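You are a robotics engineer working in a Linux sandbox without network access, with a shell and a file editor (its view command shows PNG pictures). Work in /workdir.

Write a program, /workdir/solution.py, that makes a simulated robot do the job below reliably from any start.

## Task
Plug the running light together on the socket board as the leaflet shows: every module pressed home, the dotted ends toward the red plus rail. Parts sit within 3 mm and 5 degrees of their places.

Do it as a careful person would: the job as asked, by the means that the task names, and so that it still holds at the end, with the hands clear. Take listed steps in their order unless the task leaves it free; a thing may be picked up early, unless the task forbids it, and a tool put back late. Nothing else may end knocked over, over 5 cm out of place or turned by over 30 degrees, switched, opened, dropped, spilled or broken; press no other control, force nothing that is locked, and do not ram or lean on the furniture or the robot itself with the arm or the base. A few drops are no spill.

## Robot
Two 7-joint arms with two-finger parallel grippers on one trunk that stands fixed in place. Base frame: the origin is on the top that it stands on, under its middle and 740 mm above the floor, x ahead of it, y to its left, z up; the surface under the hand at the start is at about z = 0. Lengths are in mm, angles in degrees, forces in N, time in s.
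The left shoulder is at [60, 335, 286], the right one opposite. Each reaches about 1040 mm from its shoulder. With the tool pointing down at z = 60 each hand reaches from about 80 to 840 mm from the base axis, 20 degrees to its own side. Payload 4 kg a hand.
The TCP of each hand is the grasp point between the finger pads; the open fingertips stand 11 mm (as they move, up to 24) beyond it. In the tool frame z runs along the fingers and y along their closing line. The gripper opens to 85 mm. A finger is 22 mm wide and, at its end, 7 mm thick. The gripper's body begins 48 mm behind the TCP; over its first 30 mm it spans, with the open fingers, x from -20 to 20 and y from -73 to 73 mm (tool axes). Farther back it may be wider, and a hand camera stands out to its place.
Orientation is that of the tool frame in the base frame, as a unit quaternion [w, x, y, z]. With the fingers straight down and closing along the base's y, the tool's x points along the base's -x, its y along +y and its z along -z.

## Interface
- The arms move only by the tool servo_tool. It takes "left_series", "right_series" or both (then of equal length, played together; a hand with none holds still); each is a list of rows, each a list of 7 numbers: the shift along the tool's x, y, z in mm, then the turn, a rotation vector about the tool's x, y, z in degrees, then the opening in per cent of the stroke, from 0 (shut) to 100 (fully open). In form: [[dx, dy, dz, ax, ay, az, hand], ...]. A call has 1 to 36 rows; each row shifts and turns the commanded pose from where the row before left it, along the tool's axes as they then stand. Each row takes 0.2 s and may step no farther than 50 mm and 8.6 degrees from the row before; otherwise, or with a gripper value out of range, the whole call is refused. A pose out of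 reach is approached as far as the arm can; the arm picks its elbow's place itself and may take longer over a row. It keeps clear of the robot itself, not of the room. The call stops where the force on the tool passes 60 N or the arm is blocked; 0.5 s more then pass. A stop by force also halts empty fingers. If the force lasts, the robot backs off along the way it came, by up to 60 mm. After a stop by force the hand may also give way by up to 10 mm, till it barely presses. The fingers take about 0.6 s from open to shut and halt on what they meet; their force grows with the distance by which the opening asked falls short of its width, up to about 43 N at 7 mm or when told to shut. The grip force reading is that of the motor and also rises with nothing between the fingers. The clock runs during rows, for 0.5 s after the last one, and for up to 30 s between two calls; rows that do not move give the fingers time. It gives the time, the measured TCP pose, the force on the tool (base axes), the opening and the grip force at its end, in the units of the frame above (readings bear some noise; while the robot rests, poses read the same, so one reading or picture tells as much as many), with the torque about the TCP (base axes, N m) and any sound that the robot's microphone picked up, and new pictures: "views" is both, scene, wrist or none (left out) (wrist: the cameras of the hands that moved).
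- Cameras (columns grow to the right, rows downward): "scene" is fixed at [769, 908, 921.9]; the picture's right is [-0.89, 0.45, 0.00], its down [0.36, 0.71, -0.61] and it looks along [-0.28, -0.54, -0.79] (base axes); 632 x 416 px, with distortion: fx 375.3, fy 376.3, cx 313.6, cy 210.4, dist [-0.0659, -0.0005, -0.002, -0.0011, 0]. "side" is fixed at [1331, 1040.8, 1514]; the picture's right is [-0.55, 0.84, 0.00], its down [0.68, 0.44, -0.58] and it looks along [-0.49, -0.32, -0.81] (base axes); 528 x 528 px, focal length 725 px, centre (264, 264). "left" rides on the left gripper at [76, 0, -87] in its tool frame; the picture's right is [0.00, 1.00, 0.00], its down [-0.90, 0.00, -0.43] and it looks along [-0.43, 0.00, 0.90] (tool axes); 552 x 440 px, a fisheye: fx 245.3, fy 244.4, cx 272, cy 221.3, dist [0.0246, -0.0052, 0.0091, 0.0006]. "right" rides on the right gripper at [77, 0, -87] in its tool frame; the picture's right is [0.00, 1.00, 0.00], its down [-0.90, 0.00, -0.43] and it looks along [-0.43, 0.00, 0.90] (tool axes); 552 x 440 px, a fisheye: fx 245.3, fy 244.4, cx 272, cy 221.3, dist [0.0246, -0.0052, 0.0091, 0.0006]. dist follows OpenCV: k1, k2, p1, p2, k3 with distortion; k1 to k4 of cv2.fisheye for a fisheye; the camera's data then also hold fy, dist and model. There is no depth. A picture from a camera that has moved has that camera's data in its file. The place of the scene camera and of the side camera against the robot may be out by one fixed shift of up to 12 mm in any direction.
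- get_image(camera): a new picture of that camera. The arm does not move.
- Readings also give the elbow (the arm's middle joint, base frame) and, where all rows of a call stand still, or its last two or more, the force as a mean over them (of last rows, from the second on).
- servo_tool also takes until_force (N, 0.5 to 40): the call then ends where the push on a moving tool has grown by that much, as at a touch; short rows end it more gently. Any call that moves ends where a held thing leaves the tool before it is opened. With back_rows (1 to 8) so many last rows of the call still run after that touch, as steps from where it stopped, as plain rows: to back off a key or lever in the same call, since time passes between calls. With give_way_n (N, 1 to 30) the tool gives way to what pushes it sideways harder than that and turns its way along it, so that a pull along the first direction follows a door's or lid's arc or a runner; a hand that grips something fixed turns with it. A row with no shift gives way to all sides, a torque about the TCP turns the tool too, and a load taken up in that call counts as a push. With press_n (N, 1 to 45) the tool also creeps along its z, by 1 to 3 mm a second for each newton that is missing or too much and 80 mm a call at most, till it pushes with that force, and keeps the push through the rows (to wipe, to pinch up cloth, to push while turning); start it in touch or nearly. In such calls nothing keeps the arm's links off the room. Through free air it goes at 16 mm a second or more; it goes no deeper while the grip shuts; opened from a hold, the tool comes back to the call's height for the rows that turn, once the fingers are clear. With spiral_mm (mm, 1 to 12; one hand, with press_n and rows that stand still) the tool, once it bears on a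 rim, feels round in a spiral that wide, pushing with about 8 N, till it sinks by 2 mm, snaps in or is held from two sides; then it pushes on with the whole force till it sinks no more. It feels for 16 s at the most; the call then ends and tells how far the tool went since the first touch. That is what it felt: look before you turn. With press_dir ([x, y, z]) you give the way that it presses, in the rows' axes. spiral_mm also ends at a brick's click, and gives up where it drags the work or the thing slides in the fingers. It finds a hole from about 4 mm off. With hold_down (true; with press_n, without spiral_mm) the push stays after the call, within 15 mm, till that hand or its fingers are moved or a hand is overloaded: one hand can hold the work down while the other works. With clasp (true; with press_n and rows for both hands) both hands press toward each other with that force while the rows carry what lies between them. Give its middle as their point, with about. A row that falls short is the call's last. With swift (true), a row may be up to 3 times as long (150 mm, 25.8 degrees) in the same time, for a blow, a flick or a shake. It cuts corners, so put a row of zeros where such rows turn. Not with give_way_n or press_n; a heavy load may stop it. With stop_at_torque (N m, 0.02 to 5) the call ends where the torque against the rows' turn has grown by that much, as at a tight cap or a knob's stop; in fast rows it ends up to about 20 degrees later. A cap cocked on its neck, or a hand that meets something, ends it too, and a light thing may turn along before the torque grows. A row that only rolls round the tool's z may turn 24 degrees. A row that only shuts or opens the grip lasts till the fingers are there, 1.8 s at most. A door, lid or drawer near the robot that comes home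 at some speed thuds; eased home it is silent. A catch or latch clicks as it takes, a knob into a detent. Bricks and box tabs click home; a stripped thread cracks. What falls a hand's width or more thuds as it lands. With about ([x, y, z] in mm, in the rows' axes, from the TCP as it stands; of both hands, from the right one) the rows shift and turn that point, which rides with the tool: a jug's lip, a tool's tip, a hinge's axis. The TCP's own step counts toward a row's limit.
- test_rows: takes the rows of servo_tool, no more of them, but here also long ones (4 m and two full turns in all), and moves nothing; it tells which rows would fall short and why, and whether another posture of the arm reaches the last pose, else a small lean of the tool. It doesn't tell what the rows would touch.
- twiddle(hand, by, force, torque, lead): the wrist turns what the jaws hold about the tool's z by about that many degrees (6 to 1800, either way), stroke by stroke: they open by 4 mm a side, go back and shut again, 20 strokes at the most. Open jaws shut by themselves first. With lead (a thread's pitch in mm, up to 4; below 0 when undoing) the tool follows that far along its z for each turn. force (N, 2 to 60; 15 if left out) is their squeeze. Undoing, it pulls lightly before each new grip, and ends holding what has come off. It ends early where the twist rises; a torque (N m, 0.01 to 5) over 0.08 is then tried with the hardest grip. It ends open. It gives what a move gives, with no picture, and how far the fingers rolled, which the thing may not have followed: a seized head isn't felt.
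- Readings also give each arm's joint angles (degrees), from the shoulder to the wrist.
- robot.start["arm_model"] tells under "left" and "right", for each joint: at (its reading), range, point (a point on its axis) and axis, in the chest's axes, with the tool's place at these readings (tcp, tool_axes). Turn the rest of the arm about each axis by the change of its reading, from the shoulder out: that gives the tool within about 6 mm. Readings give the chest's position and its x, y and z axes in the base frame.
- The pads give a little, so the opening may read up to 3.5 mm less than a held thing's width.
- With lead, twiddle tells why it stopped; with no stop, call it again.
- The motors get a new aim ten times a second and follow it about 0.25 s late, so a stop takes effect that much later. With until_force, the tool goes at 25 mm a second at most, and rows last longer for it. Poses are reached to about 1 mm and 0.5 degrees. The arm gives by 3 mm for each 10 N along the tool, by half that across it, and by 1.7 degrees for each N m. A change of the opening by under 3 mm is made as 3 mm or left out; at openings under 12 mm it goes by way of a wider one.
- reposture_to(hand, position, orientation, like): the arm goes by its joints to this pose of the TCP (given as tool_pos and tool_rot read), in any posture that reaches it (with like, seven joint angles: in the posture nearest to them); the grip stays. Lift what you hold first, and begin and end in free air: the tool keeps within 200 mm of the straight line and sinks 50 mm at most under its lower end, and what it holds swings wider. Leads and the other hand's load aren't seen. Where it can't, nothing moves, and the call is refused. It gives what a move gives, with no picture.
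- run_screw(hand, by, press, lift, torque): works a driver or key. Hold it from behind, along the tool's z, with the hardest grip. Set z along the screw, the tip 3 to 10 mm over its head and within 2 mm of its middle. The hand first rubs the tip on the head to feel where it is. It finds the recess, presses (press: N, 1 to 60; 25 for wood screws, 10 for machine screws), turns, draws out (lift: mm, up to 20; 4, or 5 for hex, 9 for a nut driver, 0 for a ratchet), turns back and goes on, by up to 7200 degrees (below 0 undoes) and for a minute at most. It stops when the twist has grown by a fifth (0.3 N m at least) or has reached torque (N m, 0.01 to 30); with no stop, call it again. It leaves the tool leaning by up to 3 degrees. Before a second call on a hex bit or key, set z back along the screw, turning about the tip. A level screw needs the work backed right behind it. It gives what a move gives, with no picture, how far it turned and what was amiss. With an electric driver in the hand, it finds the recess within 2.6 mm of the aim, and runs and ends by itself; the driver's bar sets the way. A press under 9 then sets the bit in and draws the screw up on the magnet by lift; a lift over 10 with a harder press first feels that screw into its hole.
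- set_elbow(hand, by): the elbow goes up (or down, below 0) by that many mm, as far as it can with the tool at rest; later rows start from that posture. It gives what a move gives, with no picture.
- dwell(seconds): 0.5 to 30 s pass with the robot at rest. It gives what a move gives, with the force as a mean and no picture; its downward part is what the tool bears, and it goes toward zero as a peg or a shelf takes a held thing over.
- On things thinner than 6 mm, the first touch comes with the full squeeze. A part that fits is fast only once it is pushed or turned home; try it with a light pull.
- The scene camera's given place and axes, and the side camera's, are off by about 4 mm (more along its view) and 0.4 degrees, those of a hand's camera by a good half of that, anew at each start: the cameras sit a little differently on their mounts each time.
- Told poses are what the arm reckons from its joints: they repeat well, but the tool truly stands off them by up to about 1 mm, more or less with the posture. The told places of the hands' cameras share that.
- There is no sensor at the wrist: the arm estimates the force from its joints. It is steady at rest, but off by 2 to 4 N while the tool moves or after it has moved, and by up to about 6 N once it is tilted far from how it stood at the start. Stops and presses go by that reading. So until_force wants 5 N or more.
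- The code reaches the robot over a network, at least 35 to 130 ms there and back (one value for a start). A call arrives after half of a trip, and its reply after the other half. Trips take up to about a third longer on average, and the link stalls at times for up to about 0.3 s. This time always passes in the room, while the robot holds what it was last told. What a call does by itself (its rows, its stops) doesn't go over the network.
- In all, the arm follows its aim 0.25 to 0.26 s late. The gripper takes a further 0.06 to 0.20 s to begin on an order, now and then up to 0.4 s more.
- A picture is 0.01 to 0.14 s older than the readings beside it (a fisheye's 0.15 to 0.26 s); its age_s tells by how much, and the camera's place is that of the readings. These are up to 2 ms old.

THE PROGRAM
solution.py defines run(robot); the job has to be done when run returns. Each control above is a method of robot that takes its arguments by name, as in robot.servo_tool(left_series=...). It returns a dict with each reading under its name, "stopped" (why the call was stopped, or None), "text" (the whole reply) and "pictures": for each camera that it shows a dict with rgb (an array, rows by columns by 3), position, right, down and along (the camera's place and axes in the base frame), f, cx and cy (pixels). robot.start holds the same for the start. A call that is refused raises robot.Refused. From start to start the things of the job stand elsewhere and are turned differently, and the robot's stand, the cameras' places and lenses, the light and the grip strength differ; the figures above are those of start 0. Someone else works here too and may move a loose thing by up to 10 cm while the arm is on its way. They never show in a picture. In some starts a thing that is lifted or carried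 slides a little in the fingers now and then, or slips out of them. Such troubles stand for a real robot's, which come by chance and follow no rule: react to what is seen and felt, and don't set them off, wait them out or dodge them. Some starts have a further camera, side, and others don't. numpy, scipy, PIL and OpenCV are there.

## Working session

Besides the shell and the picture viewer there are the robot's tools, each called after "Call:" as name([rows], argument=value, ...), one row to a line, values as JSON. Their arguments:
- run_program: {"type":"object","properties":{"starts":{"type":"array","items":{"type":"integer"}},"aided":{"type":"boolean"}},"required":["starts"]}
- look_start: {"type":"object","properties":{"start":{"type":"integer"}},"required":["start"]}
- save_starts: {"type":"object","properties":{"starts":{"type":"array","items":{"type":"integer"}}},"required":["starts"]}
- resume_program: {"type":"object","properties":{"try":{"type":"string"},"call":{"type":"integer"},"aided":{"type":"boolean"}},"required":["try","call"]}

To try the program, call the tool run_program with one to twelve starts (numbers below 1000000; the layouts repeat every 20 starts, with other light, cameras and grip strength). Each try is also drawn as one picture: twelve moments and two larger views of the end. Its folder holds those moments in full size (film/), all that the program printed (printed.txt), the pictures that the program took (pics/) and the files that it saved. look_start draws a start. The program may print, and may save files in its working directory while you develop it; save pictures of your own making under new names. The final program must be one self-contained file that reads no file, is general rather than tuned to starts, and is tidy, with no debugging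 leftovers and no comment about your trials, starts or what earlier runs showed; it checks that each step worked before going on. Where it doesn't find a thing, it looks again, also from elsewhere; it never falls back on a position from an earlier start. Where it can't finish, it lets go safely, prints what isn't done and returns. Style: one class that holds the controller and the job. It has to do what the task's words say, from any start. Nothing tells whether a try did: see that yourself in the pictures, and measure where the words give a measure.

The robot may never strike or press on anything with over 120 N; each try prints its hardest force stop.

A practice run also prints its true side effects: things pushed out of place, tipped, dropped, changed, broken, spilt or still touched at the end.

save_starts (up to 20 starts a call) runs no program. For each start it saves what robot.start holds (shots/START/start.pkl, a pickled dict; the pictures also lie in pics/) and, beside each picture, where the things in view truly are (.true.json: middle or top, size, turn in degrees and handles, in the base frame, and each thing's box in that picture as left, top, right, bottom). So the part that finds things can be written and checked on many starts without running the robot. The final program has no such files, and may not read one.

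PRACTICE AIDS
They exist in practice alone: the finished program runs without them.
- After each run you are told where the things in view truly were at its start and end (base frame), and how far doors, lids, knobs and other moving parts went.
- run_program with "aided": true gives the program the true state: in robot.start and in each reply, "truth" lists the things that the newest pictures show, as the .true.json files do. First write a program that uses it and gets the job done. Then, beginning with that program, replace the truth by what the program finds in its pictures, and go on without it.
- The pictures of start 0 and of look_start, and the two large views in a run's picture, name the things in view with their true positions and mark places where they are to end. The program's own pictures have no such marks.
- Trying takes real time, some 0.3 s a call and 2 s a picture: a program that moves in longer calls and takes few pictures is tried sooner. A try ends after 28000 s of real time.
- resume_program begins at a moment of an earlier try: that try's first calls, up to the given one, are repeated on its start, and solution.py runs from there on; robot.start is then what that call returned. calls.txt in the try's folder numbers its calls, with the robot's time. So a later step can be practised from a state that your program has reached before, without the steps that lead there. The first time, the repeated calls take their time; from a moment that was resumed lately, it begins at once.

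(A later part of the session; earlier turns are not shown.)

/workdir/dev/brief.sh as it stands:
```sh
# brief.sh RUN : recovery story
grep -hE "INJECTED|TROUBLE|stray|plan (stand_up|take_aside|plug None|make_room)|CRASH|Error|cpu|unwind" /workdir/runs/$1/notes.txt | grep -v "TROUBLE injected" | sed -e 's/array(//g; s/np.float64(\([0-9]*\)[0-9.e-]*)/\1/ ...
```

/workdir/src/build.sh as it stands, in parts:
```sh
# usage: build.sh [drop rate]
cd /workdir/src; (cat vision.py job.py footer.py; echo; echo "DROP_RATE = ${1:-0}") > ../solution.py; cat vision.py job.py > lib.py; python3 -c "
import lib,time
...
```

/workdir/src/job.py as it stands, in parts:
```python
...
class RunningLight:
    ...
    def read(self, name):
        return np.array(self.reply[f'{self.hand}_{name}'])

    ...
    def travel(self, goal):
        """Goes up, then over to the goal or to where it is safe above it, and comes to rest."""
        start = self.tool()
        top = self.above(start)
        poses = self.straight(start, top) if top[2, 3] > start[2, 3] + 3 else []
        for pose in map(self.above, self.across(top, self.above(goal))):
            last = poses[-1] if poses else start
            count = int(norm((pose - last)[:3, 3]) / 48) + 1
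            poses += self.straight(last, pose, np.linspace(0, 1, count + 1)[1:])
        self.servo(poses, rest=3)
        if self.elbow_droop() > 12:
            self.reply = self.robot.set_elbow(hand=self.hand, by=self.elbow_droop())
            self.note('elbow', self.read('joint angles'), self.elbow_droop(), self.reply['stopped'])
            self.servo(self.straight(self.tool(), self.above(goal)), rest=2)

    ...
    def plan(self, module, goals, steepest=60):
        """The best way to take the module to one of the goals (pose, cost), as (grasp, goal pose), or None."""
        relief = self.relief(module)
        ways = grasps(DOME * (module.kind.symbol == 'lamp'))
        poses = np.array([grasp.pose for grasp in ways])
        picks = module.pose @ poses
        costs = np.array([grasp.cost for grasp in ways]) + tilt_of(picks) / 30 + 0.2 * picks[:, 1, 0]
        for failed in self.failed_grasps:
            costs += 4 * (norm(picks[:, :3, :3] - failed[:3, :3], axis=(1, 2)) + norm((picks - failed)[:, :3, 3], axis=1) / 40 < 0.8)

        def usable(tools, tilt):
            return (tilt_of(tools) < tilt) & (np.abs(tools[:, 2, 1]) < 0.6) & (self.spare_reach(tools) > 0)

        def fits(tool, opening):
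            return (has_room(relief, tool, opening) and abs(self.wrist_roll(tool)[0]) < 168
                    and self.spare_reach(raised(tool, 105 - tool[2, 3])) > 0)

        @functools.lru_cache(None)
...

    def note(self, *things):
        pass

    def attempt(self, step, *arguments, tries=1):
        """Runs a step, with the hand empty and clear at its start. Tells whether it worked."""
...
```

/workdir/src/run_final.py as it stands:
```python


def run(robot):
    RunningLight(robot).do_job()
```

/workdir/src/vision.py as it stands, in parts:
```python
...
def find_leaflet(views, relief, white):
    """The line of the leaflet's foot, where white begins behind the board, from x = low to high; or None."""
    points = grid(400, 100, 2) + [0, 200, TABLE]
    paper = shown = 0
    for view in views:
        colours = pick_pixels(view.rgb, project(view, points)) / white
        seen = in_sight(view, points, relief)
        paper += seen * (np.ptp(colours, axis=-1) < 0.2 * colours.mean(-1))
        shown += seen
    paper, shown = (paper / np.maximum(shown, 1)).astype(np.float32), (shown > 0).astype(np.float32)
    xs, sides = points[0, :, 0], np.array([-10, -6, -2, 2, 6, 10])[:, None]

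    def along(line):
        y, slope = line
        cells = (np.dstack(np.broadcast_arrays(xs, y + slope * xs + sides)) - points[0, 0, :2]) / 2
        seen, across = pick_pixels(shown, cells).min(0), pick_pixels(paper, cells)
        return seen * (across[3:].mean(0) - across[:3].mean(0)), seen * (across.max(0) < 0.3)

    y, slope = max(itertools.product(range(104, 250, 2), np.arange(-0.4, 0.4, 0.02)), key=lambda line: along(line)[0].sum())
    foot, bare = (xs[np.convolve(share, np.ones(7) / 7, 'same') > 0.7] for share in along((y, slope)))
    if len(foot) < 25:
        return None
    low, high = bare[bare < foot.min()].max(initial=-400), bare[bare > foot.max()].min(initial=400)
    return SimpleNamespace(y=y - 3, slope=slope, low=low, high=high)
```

```bash
cd /workdir; for r in 12 24 25 27; do echo == $r; sh dev/brief.sh 015_start$r 130; grep -E "ROOM|FREE" runs/015_start$r/notes.txt | cut -c1-150; done
```

```text
== 12
140 v20 INJECTED orange [190 30 101]
166 v25 stray orange [191 30 101] 0.67 [227 26 12] [0.63 0.03 0.78]
166 v25 plan stand_up True 180 5 48 [-90 54 30] 33 4
189 v26 TROUBLE the orange is not in the fingers as it should be
225 v31 stray orange [-119 -192 23] 1.12 [-121 -192 -14 ] [ 1. 0. -0.03]
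225 v31 plan stand_up True 180 55 48 [-90 54 30] 36 55
290 v34 unwind [-13 25 32 76 -13 81 -89] None
443 v53 INJECTED capacitor [-226 18 101]
469 v58 stray capacitor [-226 18 100] 0.75 [-246 25 10] [-0. 0.01 1. ]
469 v58 plan stand_up True 270 -15 32 [-247 25 25 ] 15 15
680 v75 INJECTED red [-149 -39 102]
710 v80 stray red [-149 -39 101] 0.92 [-269 -35 5.12] [-1. -0.01 0.01]
740 v85 stray red [-269 -35 5.12] 0.92 [-268 -34 5.03] [-1. -0.02 0.02]
740 v85 plan stand_up True None
740 v85 plan take_aside True 0 95 48 [-180 -205 -15] 6 4
791 v90 stray red [-179 -205 -13] 1.07 [-180 -188 -14] [-1. -0.01 -0.02]
791 v90 plan stand_up True 0 55 48 [-201 -76 25 ] 35 55
911 v98 INJECTED link [140 -47 101]
937 v103 stray link [140 -47 101] 0.61 [171 -74 -6.47] [0.06 1. 0.02]
937 v103 plan stand_up True None
937 v103 plan take_aside True 90 -170 'pins' 58 [ -49 -200 -7.5 ] 6 9
1011 v108 stray link [ -48 -200 -4.38] 0.78 [ -61 -189 -7.03] [-0.01 -1. -0.01]
1011 v108 plan stand_up True 270 -35 32 [-90 -54 30] 55 34
1103 v117 TROUBLE the link is not where it was
1128 v122 stray link [201 25 25 ] 0.33 [-48 -46 53] [ 0.99 -0.13 0.03]
1160 v127 stray link [230 0 0] 0.27 [111 -50 30] [-0.06 -1. -0.05]
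1192 v132 stray link [230 130 0] 0 False
1221 v137 stray link [ 230 -140 0] 0.28 [113 -40 16] [ 0.06 1. -0. ]
1258 v142 stray link [0 0 0] 0.25 [ 65 -52 18] [-0.2 0.98 0.01]
1293 v147 stray link [ 0 130 0] 0.25 [-79 -33 41] [ 0.95 -0.08 0.29]
1324 v152 stray link [ 0 -140 0] 0.34 [-21 4.12 16] [-0.02 -0.04 1. ]
1357 v157 stray link [ 230 -280 0] 0.43 [ 384 -279 -8.94] [ 0.03 0.02 -1. ]
1392 v162 stray link [ 384 -279 -8.94] 0.41 [ 383 -278 -4.31] [-0.15 -0.91 0.38]
1425 v167 stray link [ 0 -280 0] 0.85 [-113 -257 -14] [ 1. -0.02 -0. ]
1459 v172 stray link [-113 -257 -14] 0.81 [-113 -257 -14] [-1. 0.01 0.02]
1459 v172 plan stand_up True 0 55 48 [-201 -76 25 ] 34 55
1548 v176 unwind [-14 26 32 76 -14 81 -89 ] None
1742 v200 cpu 107
== 24
128 v19 INJECTED orange [161 -7.69 101]
155 v24 stray orange [160 -7.9 101] 0.92 [170 -29 3.61] [ 0.75 -0.66 0.03]
155 v24 plan stand_up True None
155 v24 plan take_aside True 90 0 'pins' 58 [ -49 -200 -7.5 ] 48 0
225 v29 stray orange [ -49 -200 -7.44] 1.04 [ -59 -187 -6.81] [-0. -1. -0.01]
225 v29 plan stand_up True 270 -45 32 [-90 54 30] 45 45
383 v46 INJECTED brown [-197 -23 101]
410 v51 stray brown [-197 -22 101] 0.70 [-202 -26 10] [-0. -0.01 1. ]
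410 v51 plan stand_up True 90 0 32 [-201 -25 25 ] 0 0
754 v88 INJECTED red [-71 -11 101]
781 v93 stray red [-72 -10 101] 0.76 [-21 -36 17] [-0. -1. 0.01]
813 v98 stray red [-21 -36 17] 0.95 [-63 -60 17] [-0.01 -1. -0.02]
845 v103 stray red [-63 -60 17] 0.92 [-63 -60 17] [-0. -1. -0.01]
845 v103 plan stand_up True 90 55 32 [-45 0. 30] 35 55
968 v112 INJECTED link [242 -25 101]
996 v117 stray link [242 -25 101] 0.71 [247 -24 10] [0.01 0.02 1. ]
996 v117 plan stand_up True 90 0 32 [247 -25 25 ] 1 0
1232 v143 cpu 70
635 v78 FREE [-0.1  -0.3   2.42] [-4.15 -0.02  0.03] 0.56 0.98
== 25
94 v14 INJECTED orange [275 -65 101]
123 v19 stray orange [276 -65 101] 1.02 [291 -76 10] [0.01 0.02 1. ]
123 v19 plan stand_up True 90 0 32 [292 -76 25 ] 0 0
226 v29 TROUBLE stopped in row 20 left hand: the held thing left the tool; the commanded pose is now the measured one
252 v34 stray orange [-83 51 101] 1.00 [-130 56 9.33] [-1. 0.01 -0.02]
284 v39 stray orange [-130 56 9.33] 0.95 [-129 56 9.13] [ 1. -0.02 -0.02]
284 v39 plan stand_up True 180 55 48 [-90 54 30] 36 55
357 v43 TROUBLE the fingers did not get hold of the orange
408 v48 stray orange [-89 54 35] 0.99 [-89 53 20] [-0. 0.04 1. ]
408 v48 plan stand_up True 90 0 32 [-90 54 30] 2 0
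460 v51 INJECTED brown [200 -22 103]
489 v56 stray brown [200 -22 103] 0.83 [234 -70 4.83] [ 1. 0. -0.01]
525 v61 stray brown [234 -70 4.83] 0.82 [234 -70 4.62] [-1. -0.02 -0.02]
525 v61 plan stand_up True None
525 v61 plan take_aside True 0 95 48 [ -60 -205 -15] 3 4
583 v66 stray brown [ -59 -205 -14 ] 1.03 [ -59 -190 -14] [-1. -0. -0.02]
583 v66 plan stand_up True 0 55 48 [135 54 30] 35 55
653 v68 unwind [-25 24 13 75 -5.8 80 -96] None
776 v84 INJECTED capacitor [ -4.55 -4.64 102]
805 v89 stray capacitor [ -4.48 -4.71 101] 0.95 [-40 -14 9.14] [-1. 0.01 0.01]
805 v89 plan stand_up True 0 55 48 [90 0. 30] 34 55
1163 v124 INJECTED transistor [184 -70 101]
1189 v129 stray transistor [184 -70 101] 0.93 [245 -78 4.79] [-1. 0.02 0.01]
1222 v134 stray transistor [245 -78 4.79] 1.01 [245 -78 4.92] [-1. 0.02 0.01]
1222 v134 plan stand_up True None
1222 v134 plan take_aside True 0 90 48 [ -60 -205 -15] 1 0
1292 v139 stray transistor [ -59 -205 -14] 0.92 [ -58 -189 -14] [-1. -0.01 -0.04]
1292 v139 plan stand_up True 0 45 48 [ 45 -54 30] 47 45
1372 v144 INJECTED transistor [135 -53 102]
1398 v149 stray transistor [135 -53 102] 0.69 [116 -39 9.28] [-1. 0.02 0. ]
1398 v149 plan stand_up True None
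1398 v149 plan take_aside True None
1398 v149 plan stand_up ROOM 270 0 32 [-201 -76 25 ] 0 0
1437 v152 plan stand_up True None
1437 v152 plan take_aside True None
1437 v152 plan stand_up ROOM 0 5 41 [247 -76 25 ] 4 4
1477 v155 plan stand_up True None
1477 v155 plan take_aside True -90 90 'pins' 58 [ -70 -200 -15 ] 1 0
1545 v160 stray transistor [ -70 -200 -14] 0.90 [ -58 -190 -15] [ 1. 0.02 -0.02]
1545 v160 plan stand_up True 180 50 48 [135 -54 30] 41 50
1614 v162 unwind [-24 24 14 75 -6.3 81 -95] None
1618 v163 TROUBLE the transistor is not where it was
1643 v168 stray transistor [135 -54 34] 0.87 [138 -53 26] [-0.09 0.02 1. ]
1643 v168 plan stand_up True 270 0 32 [135 -54 30] 5 0
1858 v192 cpu 114
1398 v149 plan stand_up ROOM ((270, 0), np.float64(32.0), array([-201.83,  -76.79,   25.  ]), np.float64(0.0), np.float64(0.0))
1437 v152 plan stand_up ROOM ((0, 5), np.float64(41.0), array([247.31, -76.79,  25.  ]), np.float64(4.999999999999919), np.float64(4.999999999999919))
== 27
368 v47 INJECTED capacitor [ 88 4.5 102 ]
401 v52 stray capacitor [ 89 4.78 102 ] 0.95 [ 52 -20 9.19] [1. 0.02 0. ]
401 v52 plan stand_up True 180 60 48 [-201 -76 25 ] 29 59
595 v67 INJECTED red [-149 -41 101 ]
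625 v72 stray red [-149 -41 101 ] 0.86 [-277 -21 5.44] [ 1. -0.01 -0.01]
656 v77 stray red [-277 -21 5.44] 0.93 [-276 -21 5.43] [ 1. -0.02 -0.01]
656 v77 plan stand_up True 180 45 48 [-45 0. 30] 45 45
719 v79 unwind [-19 25 22 75 -9.5 81 -92] None
723 v80 TROUBLE the red is not where it was
746 v85 stray red [-45 0. 34] 0.79 [-26 -0.36 20] [-0.62 0.02 0.78]
746 v85 plan stand_up True 0 10 48 [-45 0. 30] 28 9
902 v101 INJECTED link [-35 -39 102 ]
929 v106 stray link [-35 -39 102 ] 0.63 [ 53 -83 9.17] [-1. 0.01 -0.02]
964 v111 stray link [ 53 -83 9.17] 0.65 [ 53 -83 9.05] [ 1. -0.01 -0.01]
964 v111 plan stand_up True None
964 v111 plan take_aside True 90 -90 'pins' 58 [ -49 -200 -15 ] 0 0
983 v111 TROUBLE the fingers did not get hold of the link
1010 v116 stray link [ 59 -97 8.88] 0.69 [ 50 -78 9.21] [-1. 0.02 -0.02]
1010 v116 plan stand_up True None
1010 v116 plan take_aside True -90 90 'pins' 58 [ -60 -205 -15] 1 0
1082 v121 stray link [ -60 -204 -14] 0.63 [ -59 -190 -15] [ 1. 0. -0.01]
1082 v121 plan stand_up True 180 55 48 [-201 -76 25 ] 35 55
1188 v129 INJECTED transistor [151 -60 101 ]
1214 v134 stray transistor [151 -59 101 ] 0.78 [ 242 -120 -10] [-0.93 0. -0.37]
1251 v139 stray transistor [ 242 -120 -10] 0.75 [ 242 -120 -10] [-0.94 -0. -0.35]
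1251 v139 plan stand_up True None
1251 v139 plan take_aside True 180 -110 48 [ -60 -205 -15] 0 19
1315 v144 stray transistor [ -60 -205 -13] 0.91 [ -60 -189 -14] [ 1. -0. -0.04]
1315 v144 plan stand_up True 180 45 48 [-45 -54 30] 47 45
1345 v144 TROUBLE the fingers did not get hold of the transistor
1371 v149 stray transistor [ -60 -204 -15] 0.83 [ -22 -143 -14] [ 1. 0. -0.04]
1406 v154 stray transistor [ -22 -143 -14] 0.87 [ -22 -142 -14] [ 1. -0.01 -0.05]
1406 v154 plan stand_up True 180 45 48 [-45 -54 30] 47 45
1489 v159 unwind [-20 25 20 75 -8.7 81 -93] None
1552 v166 INJECTED transistor [-270 21 101 ]
1582 v171 stray transistor [-271 22 100 ] 0.95 [-359 -44 -9.6 ] [ 0.01 0.01 -1. ]
1617 v176 stray transistor [-359 -44 -9.6 ] 1.00 [-359 -44 -9.18] [ 0.02 0. -1. ]
1617 v176 plan stand_up True None
1617 v176 plan take_aside True 270 145 32 [-180 -205 -7.5] 34 55
1685 v181 stray transistor [-180 -206 -8.14] 0.80 [-180 -193 -7.03] [-0. 1. -0.02]
1685 v181 plan stand_up True 270 45 32 [ 45 -54 30] 46 45
1775 v188 INJECTED fuse [-139 54 101 ]
1802 v193 stray fuse [-139 54 101 ] 0.91 [-165 56 7.94] [-0.68 0.5 0.53]
1802 v193 plan stand_up True 0 30 44 [-135 54 30] 36 29
1887 v199 cpu 123
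```

```bash
cd /workdir; cat dev/story.sh; sh dev/story.sh 015_start12 880 1130; cat dev/lg.py
```

```text
# story.sh RUN from to
awk -v a=$2 -v b=$3 '$1>=a && $1<=b' /workdir/runs/$1/notes.txt | grep -v " elbow " | sed -e 's/array(//g; s/np.float64(\([0-9]*\)[0-9.e-]*)/\1/g; s/,//g; s/[()]//g; s/  */ /g; s/\[ /[/g; s/ resistor//; s/ lamp//' | cut -c1-${4:-110}
885 v95 held [-0.17 2.17 -1.79] [-0.08 0.1 -0.04] 0.56 0.93 0.00 [-0.15 -0.15]
888 v96 held [-0.32 2.15 -1.9 ] [-0.04 0.08 -0.01] 0.55 0.93 0.00 [-0.12 0.04]
888 v96 aim [0.18 0.26 21.06]
890 v96 entered [-0.12 0.4 9.37] [-1.3 -1. 4.5] False
893 v96 pressed [-0.12 0.83 -1.13] True snap
897 v97 home red [-0.13 0.44 -0.58] 0.60 0.93 0.59
897 v97 plan plug True 90 0 32 [90. -54. 30.] 0 0
901 v98 sighted link [0.12 0.13 0.2 ] 0.73 0.97
906 v98 pick link 90 0 32.00 False [0.43 -0.13 0. ]
908 v98 grip 19.2 [0.7 1. 0.1]
911 v98 INJECTED link [140.18 -47.18 101.11]
911 v98 TROUBLE injected
937 v103 stray link [140.39 -47.11 101.11] 0.61 [171.35 -74.42 -6.47] [0.06 1. 0.02]
937 v103 plan stand_up True None
937 v103 plan take_aside True 90 -170 'pins' 58 [-49.39 -200.61 -7.5 ] 6 9
959 v103 pick link 90 -170 'pins' 58.00 False [0.49 0.33 -0.09]
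961 v103 grip 44.9 [-0.4 -0.6 3.2]
1011 v108 stray link [-48.96 -200.16 -4.38] 0.78 [-61.58 -189.68 -7.03] [-0.01 -1. -0.01]
1011 v108 plan stand_up True 270 -35 32 [-90. -54. 30.] 55 34
1029 v108 pick link 270 -35 32.00 False [0.69 0.36 0.2 ]
1031 v108 grip 18.9 [-1.8 -3.4 -1.2]
1044 v109 held [-0.53 0.96 2.42] [-0.61 0. 0.01] 0.60 0.00 -0.00 [0.12 0.13]
1049 v110 held [-0.38 0.13 2.36] [-0.79 0.01 0.01] 0.60 0.00 -0.00 [-0.05 -0.21]
1049 v110 aim [0.22 -0.58 22.09]
1051 v110 entered [0.5 -0.58 15.49] [0.7 -0.6 -0.7] True
1056 v111 held [-0.44 -0.47 1.99] [1.03 0. -0.03] 0.53 0.00 0.09 [0.14 -0.07]
1056 v111 aim [-0.12 -0.73 20.36]
1058 v111 entered [-0.18 -1.84 10.34] [0.4 -2.3 4.5] False
1060 v111 stood [-0.09 -1.77 5.02] True None
1064 v111 plan plug True 270 0 32 [90. -54. 30.] 0 0
1068 v112 sighted link [0.61 0.14 0.02] 0.72 0.98
1073 v112 pick link 270 0 32.00 False [0.02 0.04 0.23]
1074 v112 grip 18.9 [-0.5 0.4 1.3]
1078 v113 held [-0.24 -0.85 1.39] [0.2 0.04 -0.07] 0.66 0.94 0.03 [-0.18 0.09]
1086 v114 held [-0.23 0.46 0.83] [-0.92 0.03 -0.05] 0.56 0.94 0.01 [0.09 -0.11]
1092 v115 held [0.1 0.44 0.28] [-0.97 0.05 0.01] 0.54 0.94 -0.00 [0.08 -0.07]
1092 v115 aim [0.22 -0.6 20.31]
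1094 v115 entered [0.07 -0.03 9.51] [-1.3 0.3 4.8] False
1096 v115 pressed [0.29 0.46 -0.79] True snap
1100 v116 home link [-0.35 -0.26 0.25] 0.52 0.95 0.95
1100 v116 plan plug True 90 0 32 [0. -54. 30.] 0 0
1103 v117 sighted link [-0.3 2.09 -0.01] 0.19 0.43
1103 v117 TROUBLE the link is not where it was
1128 v122 stray link [201.82 25.58 25. ] 0.33 [-48.36 -46.99 53.67] [0.99 -0.13 0.03]
import sys,pickle,glob; sys.path.insert(0,'/workdir/src')
from lib import *
np.set_printoptions(suppress=True,precision=2,linewidth=200)
KN={k.name:k for k in KINDS}
def save(n,im): cv2.imwrite(f'/workdir/v/{n}.png',np.clip(im,0,255).astype(np.uint8)[...,::-1])
def load(run): return pickle.load(open(glob.glob(f'/workdir/runs/{run}/log.pkl')[0],'rb'))
def view(d):
    v=make_view(dict(rgb=d['rgb'],position=d['told'][:3,3],right=d['told'][:3,0],down=d['told'][:3,1],along=d['told'][:3,2],f=d['focal'][0],fy=d['focal'][1],cx=d['centre'][0],cy=d['centre'][1],dist=d['dist'][:4],model='fisheye'))
    v.pose=d['pose'];return v
def sheet(ims,n=3):
    ims=list(ims);ims+=[ims[0]*0]*(-len(ims)%n)
    return np.vstack([np.hstack(ims[i:i+n]) for i in range(0,len(ims),n)])
def overlay(v,pose,kind,z=4,w=45,h=50):
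    pts=project(v,carry(pose,body_edges()[0])); c=pts.mean(0).astype(int)
    x0,y0=c[0]-w,c[1]-h
    im=cv2.getRectSubPix(np.clip(v.rgb,0,255).astype(np.uint8),(2*w,2*h),(x0+w-.5,y0+h-.5))
    im=cv2.resize(im,None,fx=z,fy=z,interpolation=cv2.INTER_CUBIC)
    for p in pts: cv2.circle(im,tuple(np.round((p-[x0,y0]+.5)*z-.5).astype(int)),1,(0,255,0),-1)
    top,ink=symbol_samples(kind.symbol)
    for p in project(v,carry(pose,top[ink>.55])): cv2.circle(im,tuple(np.round((p-[x0,y0]+.5)*z-.5).astype(int)),0,(255,0,255),-1)
    return im
def draw_module(v, pose, n=160):
    im = cv2.resize(np.clip(v.rgb * (0.6 + 0.4 * v.seen[..., None]), 0, 255).astype(np.uint8), (n, n), interpolation=cv2.INTER_CUBIC); z = n / len(v.rgb)
    pts, al, f, s = body_edges(); eye = carry(inv(pose), v.pose[None, :3, 3])[0]
    m = (np.sum(f * (eye - pts), 1) > 0) | (np.sum(s * (eye - pts), 1) > 0)
    px=lambda P:[tuple(np.round((p + .5) * z - .5).astype(int)) for p in project(v, carry(pose, P))]
    for p in px(pts[m]): cv2.circle(im, p, 0, (0, 255, 0), -1)
    for p in px([(0,-9.5,-45),(0,9.5,-45)]): cv2.circle(im, p, 2, (255, 0, 255), -1)
    if eye[2]>0: cv2.circle(im, px([(0,12,0)])[0], 2, (0,255,255), -1)
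    return im
if __name__=='__main__':
    L=load(sys.argv[1]);save('a',sheet([L['views'][int(i)]['rgb'] for i in sys.argv[2:]],min(3,len(sys.argv)-2)))
```

```bash
cd /workdir; python3 dev/lg.py 015_start12 98 99 103 104 117 172
```

```text
(no output)
```

View /workdir/v/a.png

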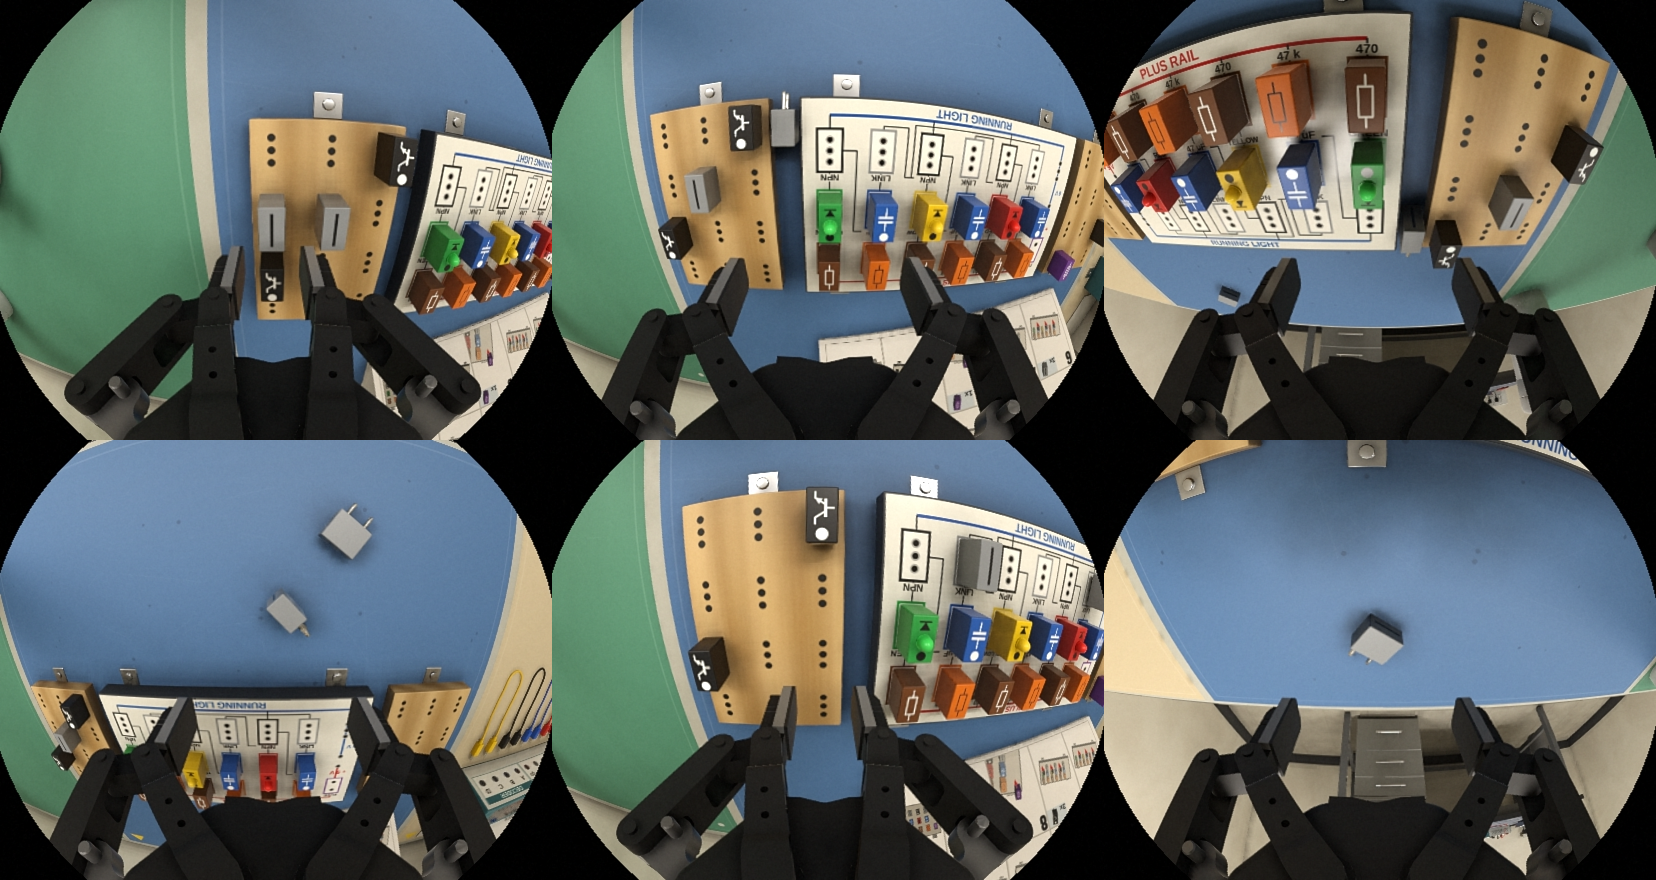

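```bash
cd /workdir/src; cat > final.sh <<'EOF'
cd /workdir/src
python3 - <<'PY'
import re
job = open('job.py').read()
job = job.replace("    def note(self, *things):\n        pass\n\n", "")
job = ''.join(l for l in job.splitlines(True) if not l.lstrip().startswith('self.note('))
text = open('vision.py').read() + job + open('run_final.py').read()
assert 'note(' not in text
open('../solution.py', 'w').write(text)
PY
EOF
sh final.sh; cd ..; python3 -m pyflakes solution.py 2>&1 | head; python3 -c "import ast;ast.parse(open('solution.py').read())"; awk 'length>120{print FILENAME": "FNR": "length}' solution.py; wc solution.py; grep -n "#" solution.py | cut -c1-170
```

```text
python3.13: No module named pyflakes
solution.py: 615: 124
solution.py: 1105: 133
 1399  8402 68407 solution.py
17:# ---------------------------------------------------------------- the kit
28:# The printed symbols, as strokes: (width, points); one of width 0 is filled.
50:# The leaflet's steps in their order; colours are fractions of the board's white.
63:# ---------------------------------------------------------------- geometry
113:# A relief holds the height of all that stands on the table, a cell to the millimetre.
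123:# ---------------------------------------------------------------- pictures
213:# ---------------------------------------------------------------- the board in pictures
285:# ---------------------------------------------------------------- modules in pictures
323:        # An edge counts by its length in the picture; one between two shown faces counts half at most.
358:            # Glare can turn the ink from dark to light, so any mix of the colours may show the symbol.
420:# ---------------------------------------------------------------- a module that may lie any way
567:    # The right colour without clear edges is no module.
623:# ---------------------------------------------------------------- the hand and what is in its way
694:        # From the top to the pins' tips: only good for moving a module out of a tight corner.
779:    # ------------------------------------------------------------ readings
794:    # ------------------------------------------------------------ the arm's reach
852:    # ------------------------------------------------------------ what is in the way
881:    # ------------------------------------------------------------ moves
963:    # ------------------------------------------------------------ the board
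1030:    # ------------------------------------------------------------ finding the modules
1095:    # ------------------------------------------------------------ planning
1122:                # The camera should be on the upper side, where it sees the module's top, and away from the leaflet.
1139:    # ------------------------------------------------------------ handling a module
1191:        # A module mostly just slides down between the pads; any other change has to show clearly.
1217:        # The fingers fix the module along their closing line, so the holes are felt for mostly across it.
1271:    # ------------------------------------------------------------ the job
1326:        # Where the fingers have no room, a neighbour goes to a slot elsewhere; one that is home goes last.
```

```bash
cd /workdir/src; python3 - <<'EOF'
v = open('vision.py').read()
old = """    y, slope = max(itertools.product(range(104, 250, 2), np.arange(-0.4, 0.4, 0.02)), key=lambda line: along(line)[0].sum())
"""
new = """    lines = itertools.product(range(104, 250, 2), np.arange(-0.4, 0.4, 0.02))
    y, slope = max(lines, key=lambda line: along(line)[0].sum())
"""
assert old in v
open('vision.py', 'w').write(v.replace(old, new))
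j = open('job.py').read()
old = """            costs += 4 * (norm(picks[:, :3, :3] - failed[:3, :3], axis=(1, 2)) + norm((picks - failed)[:, :3, 3], axis=1) / 40 < 0.8)
"""
new = """            gaps = (picks - failed)[:, :3]
            costs += 4 * (norm(gaps[..., :3], axis=(1, 2)) + norm(gaps[..., 3], axis=1) / 40 < 0.8)
"""
assert old in j
j = j.replace(old, new)
open('job.py', 'w').write(j)
EOF
sh final.sh; cd ..; awk 'length>120{print FILENAME": "FNR": "length}' solution.py
python3 - <<'EOF'
import ast, collections
t = ast.parse(open('/workdir/solution.py').read())
loads = collections.Counter()
for n in ast.walk(t):
    if isinstance(n, ast.Name) and isinstance(n.ctx, ast.Load): loads[n.id] += 1
    if isinstance(n, ast.Attribute) and isinstance(n.ctx, ast.Load): loads[n.attr] += 1
for n in ast.walk(t):
    if isinstance(n, ast.FunctionDef):
        if not loads[n.name]: print('unused function', n.name)
        st = {x.id for x in ast.walk(n) if isinstance(x, ast.Name) and isinstance(x.ctx, ast.Store)} | {a.arg for a in n.args.args}
        ld = {x.id for x in ast.walk(n) if isinstance(x, ast.Name) and isinstance(x.ctx, ast.Load)}
        u = st - ld - {'_', 'self'}
        if u: print(n.name, 'unused', u)
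    if isinstance(n, ast.Attribute) and isinstance(n.ctx, ast.Store) and not loads[n.attr]: print('attr unused', n.attr)
    if isinstance(n, ast.Call) and getattr(n.func, 'id', '') == 'SimpleNamespace':
        for k in n.keywords:
            if not loads[k.arg]: print('field unused', k.arg)
for n in t.body:
    if isinstance(n, ast.Assign):
        for x in n.targets:
            if isinstance(x, ast.Name) and not loads[x.id]: print('const unused', x.id)
EOF
```

```text
unused function run
unused function __init__
```

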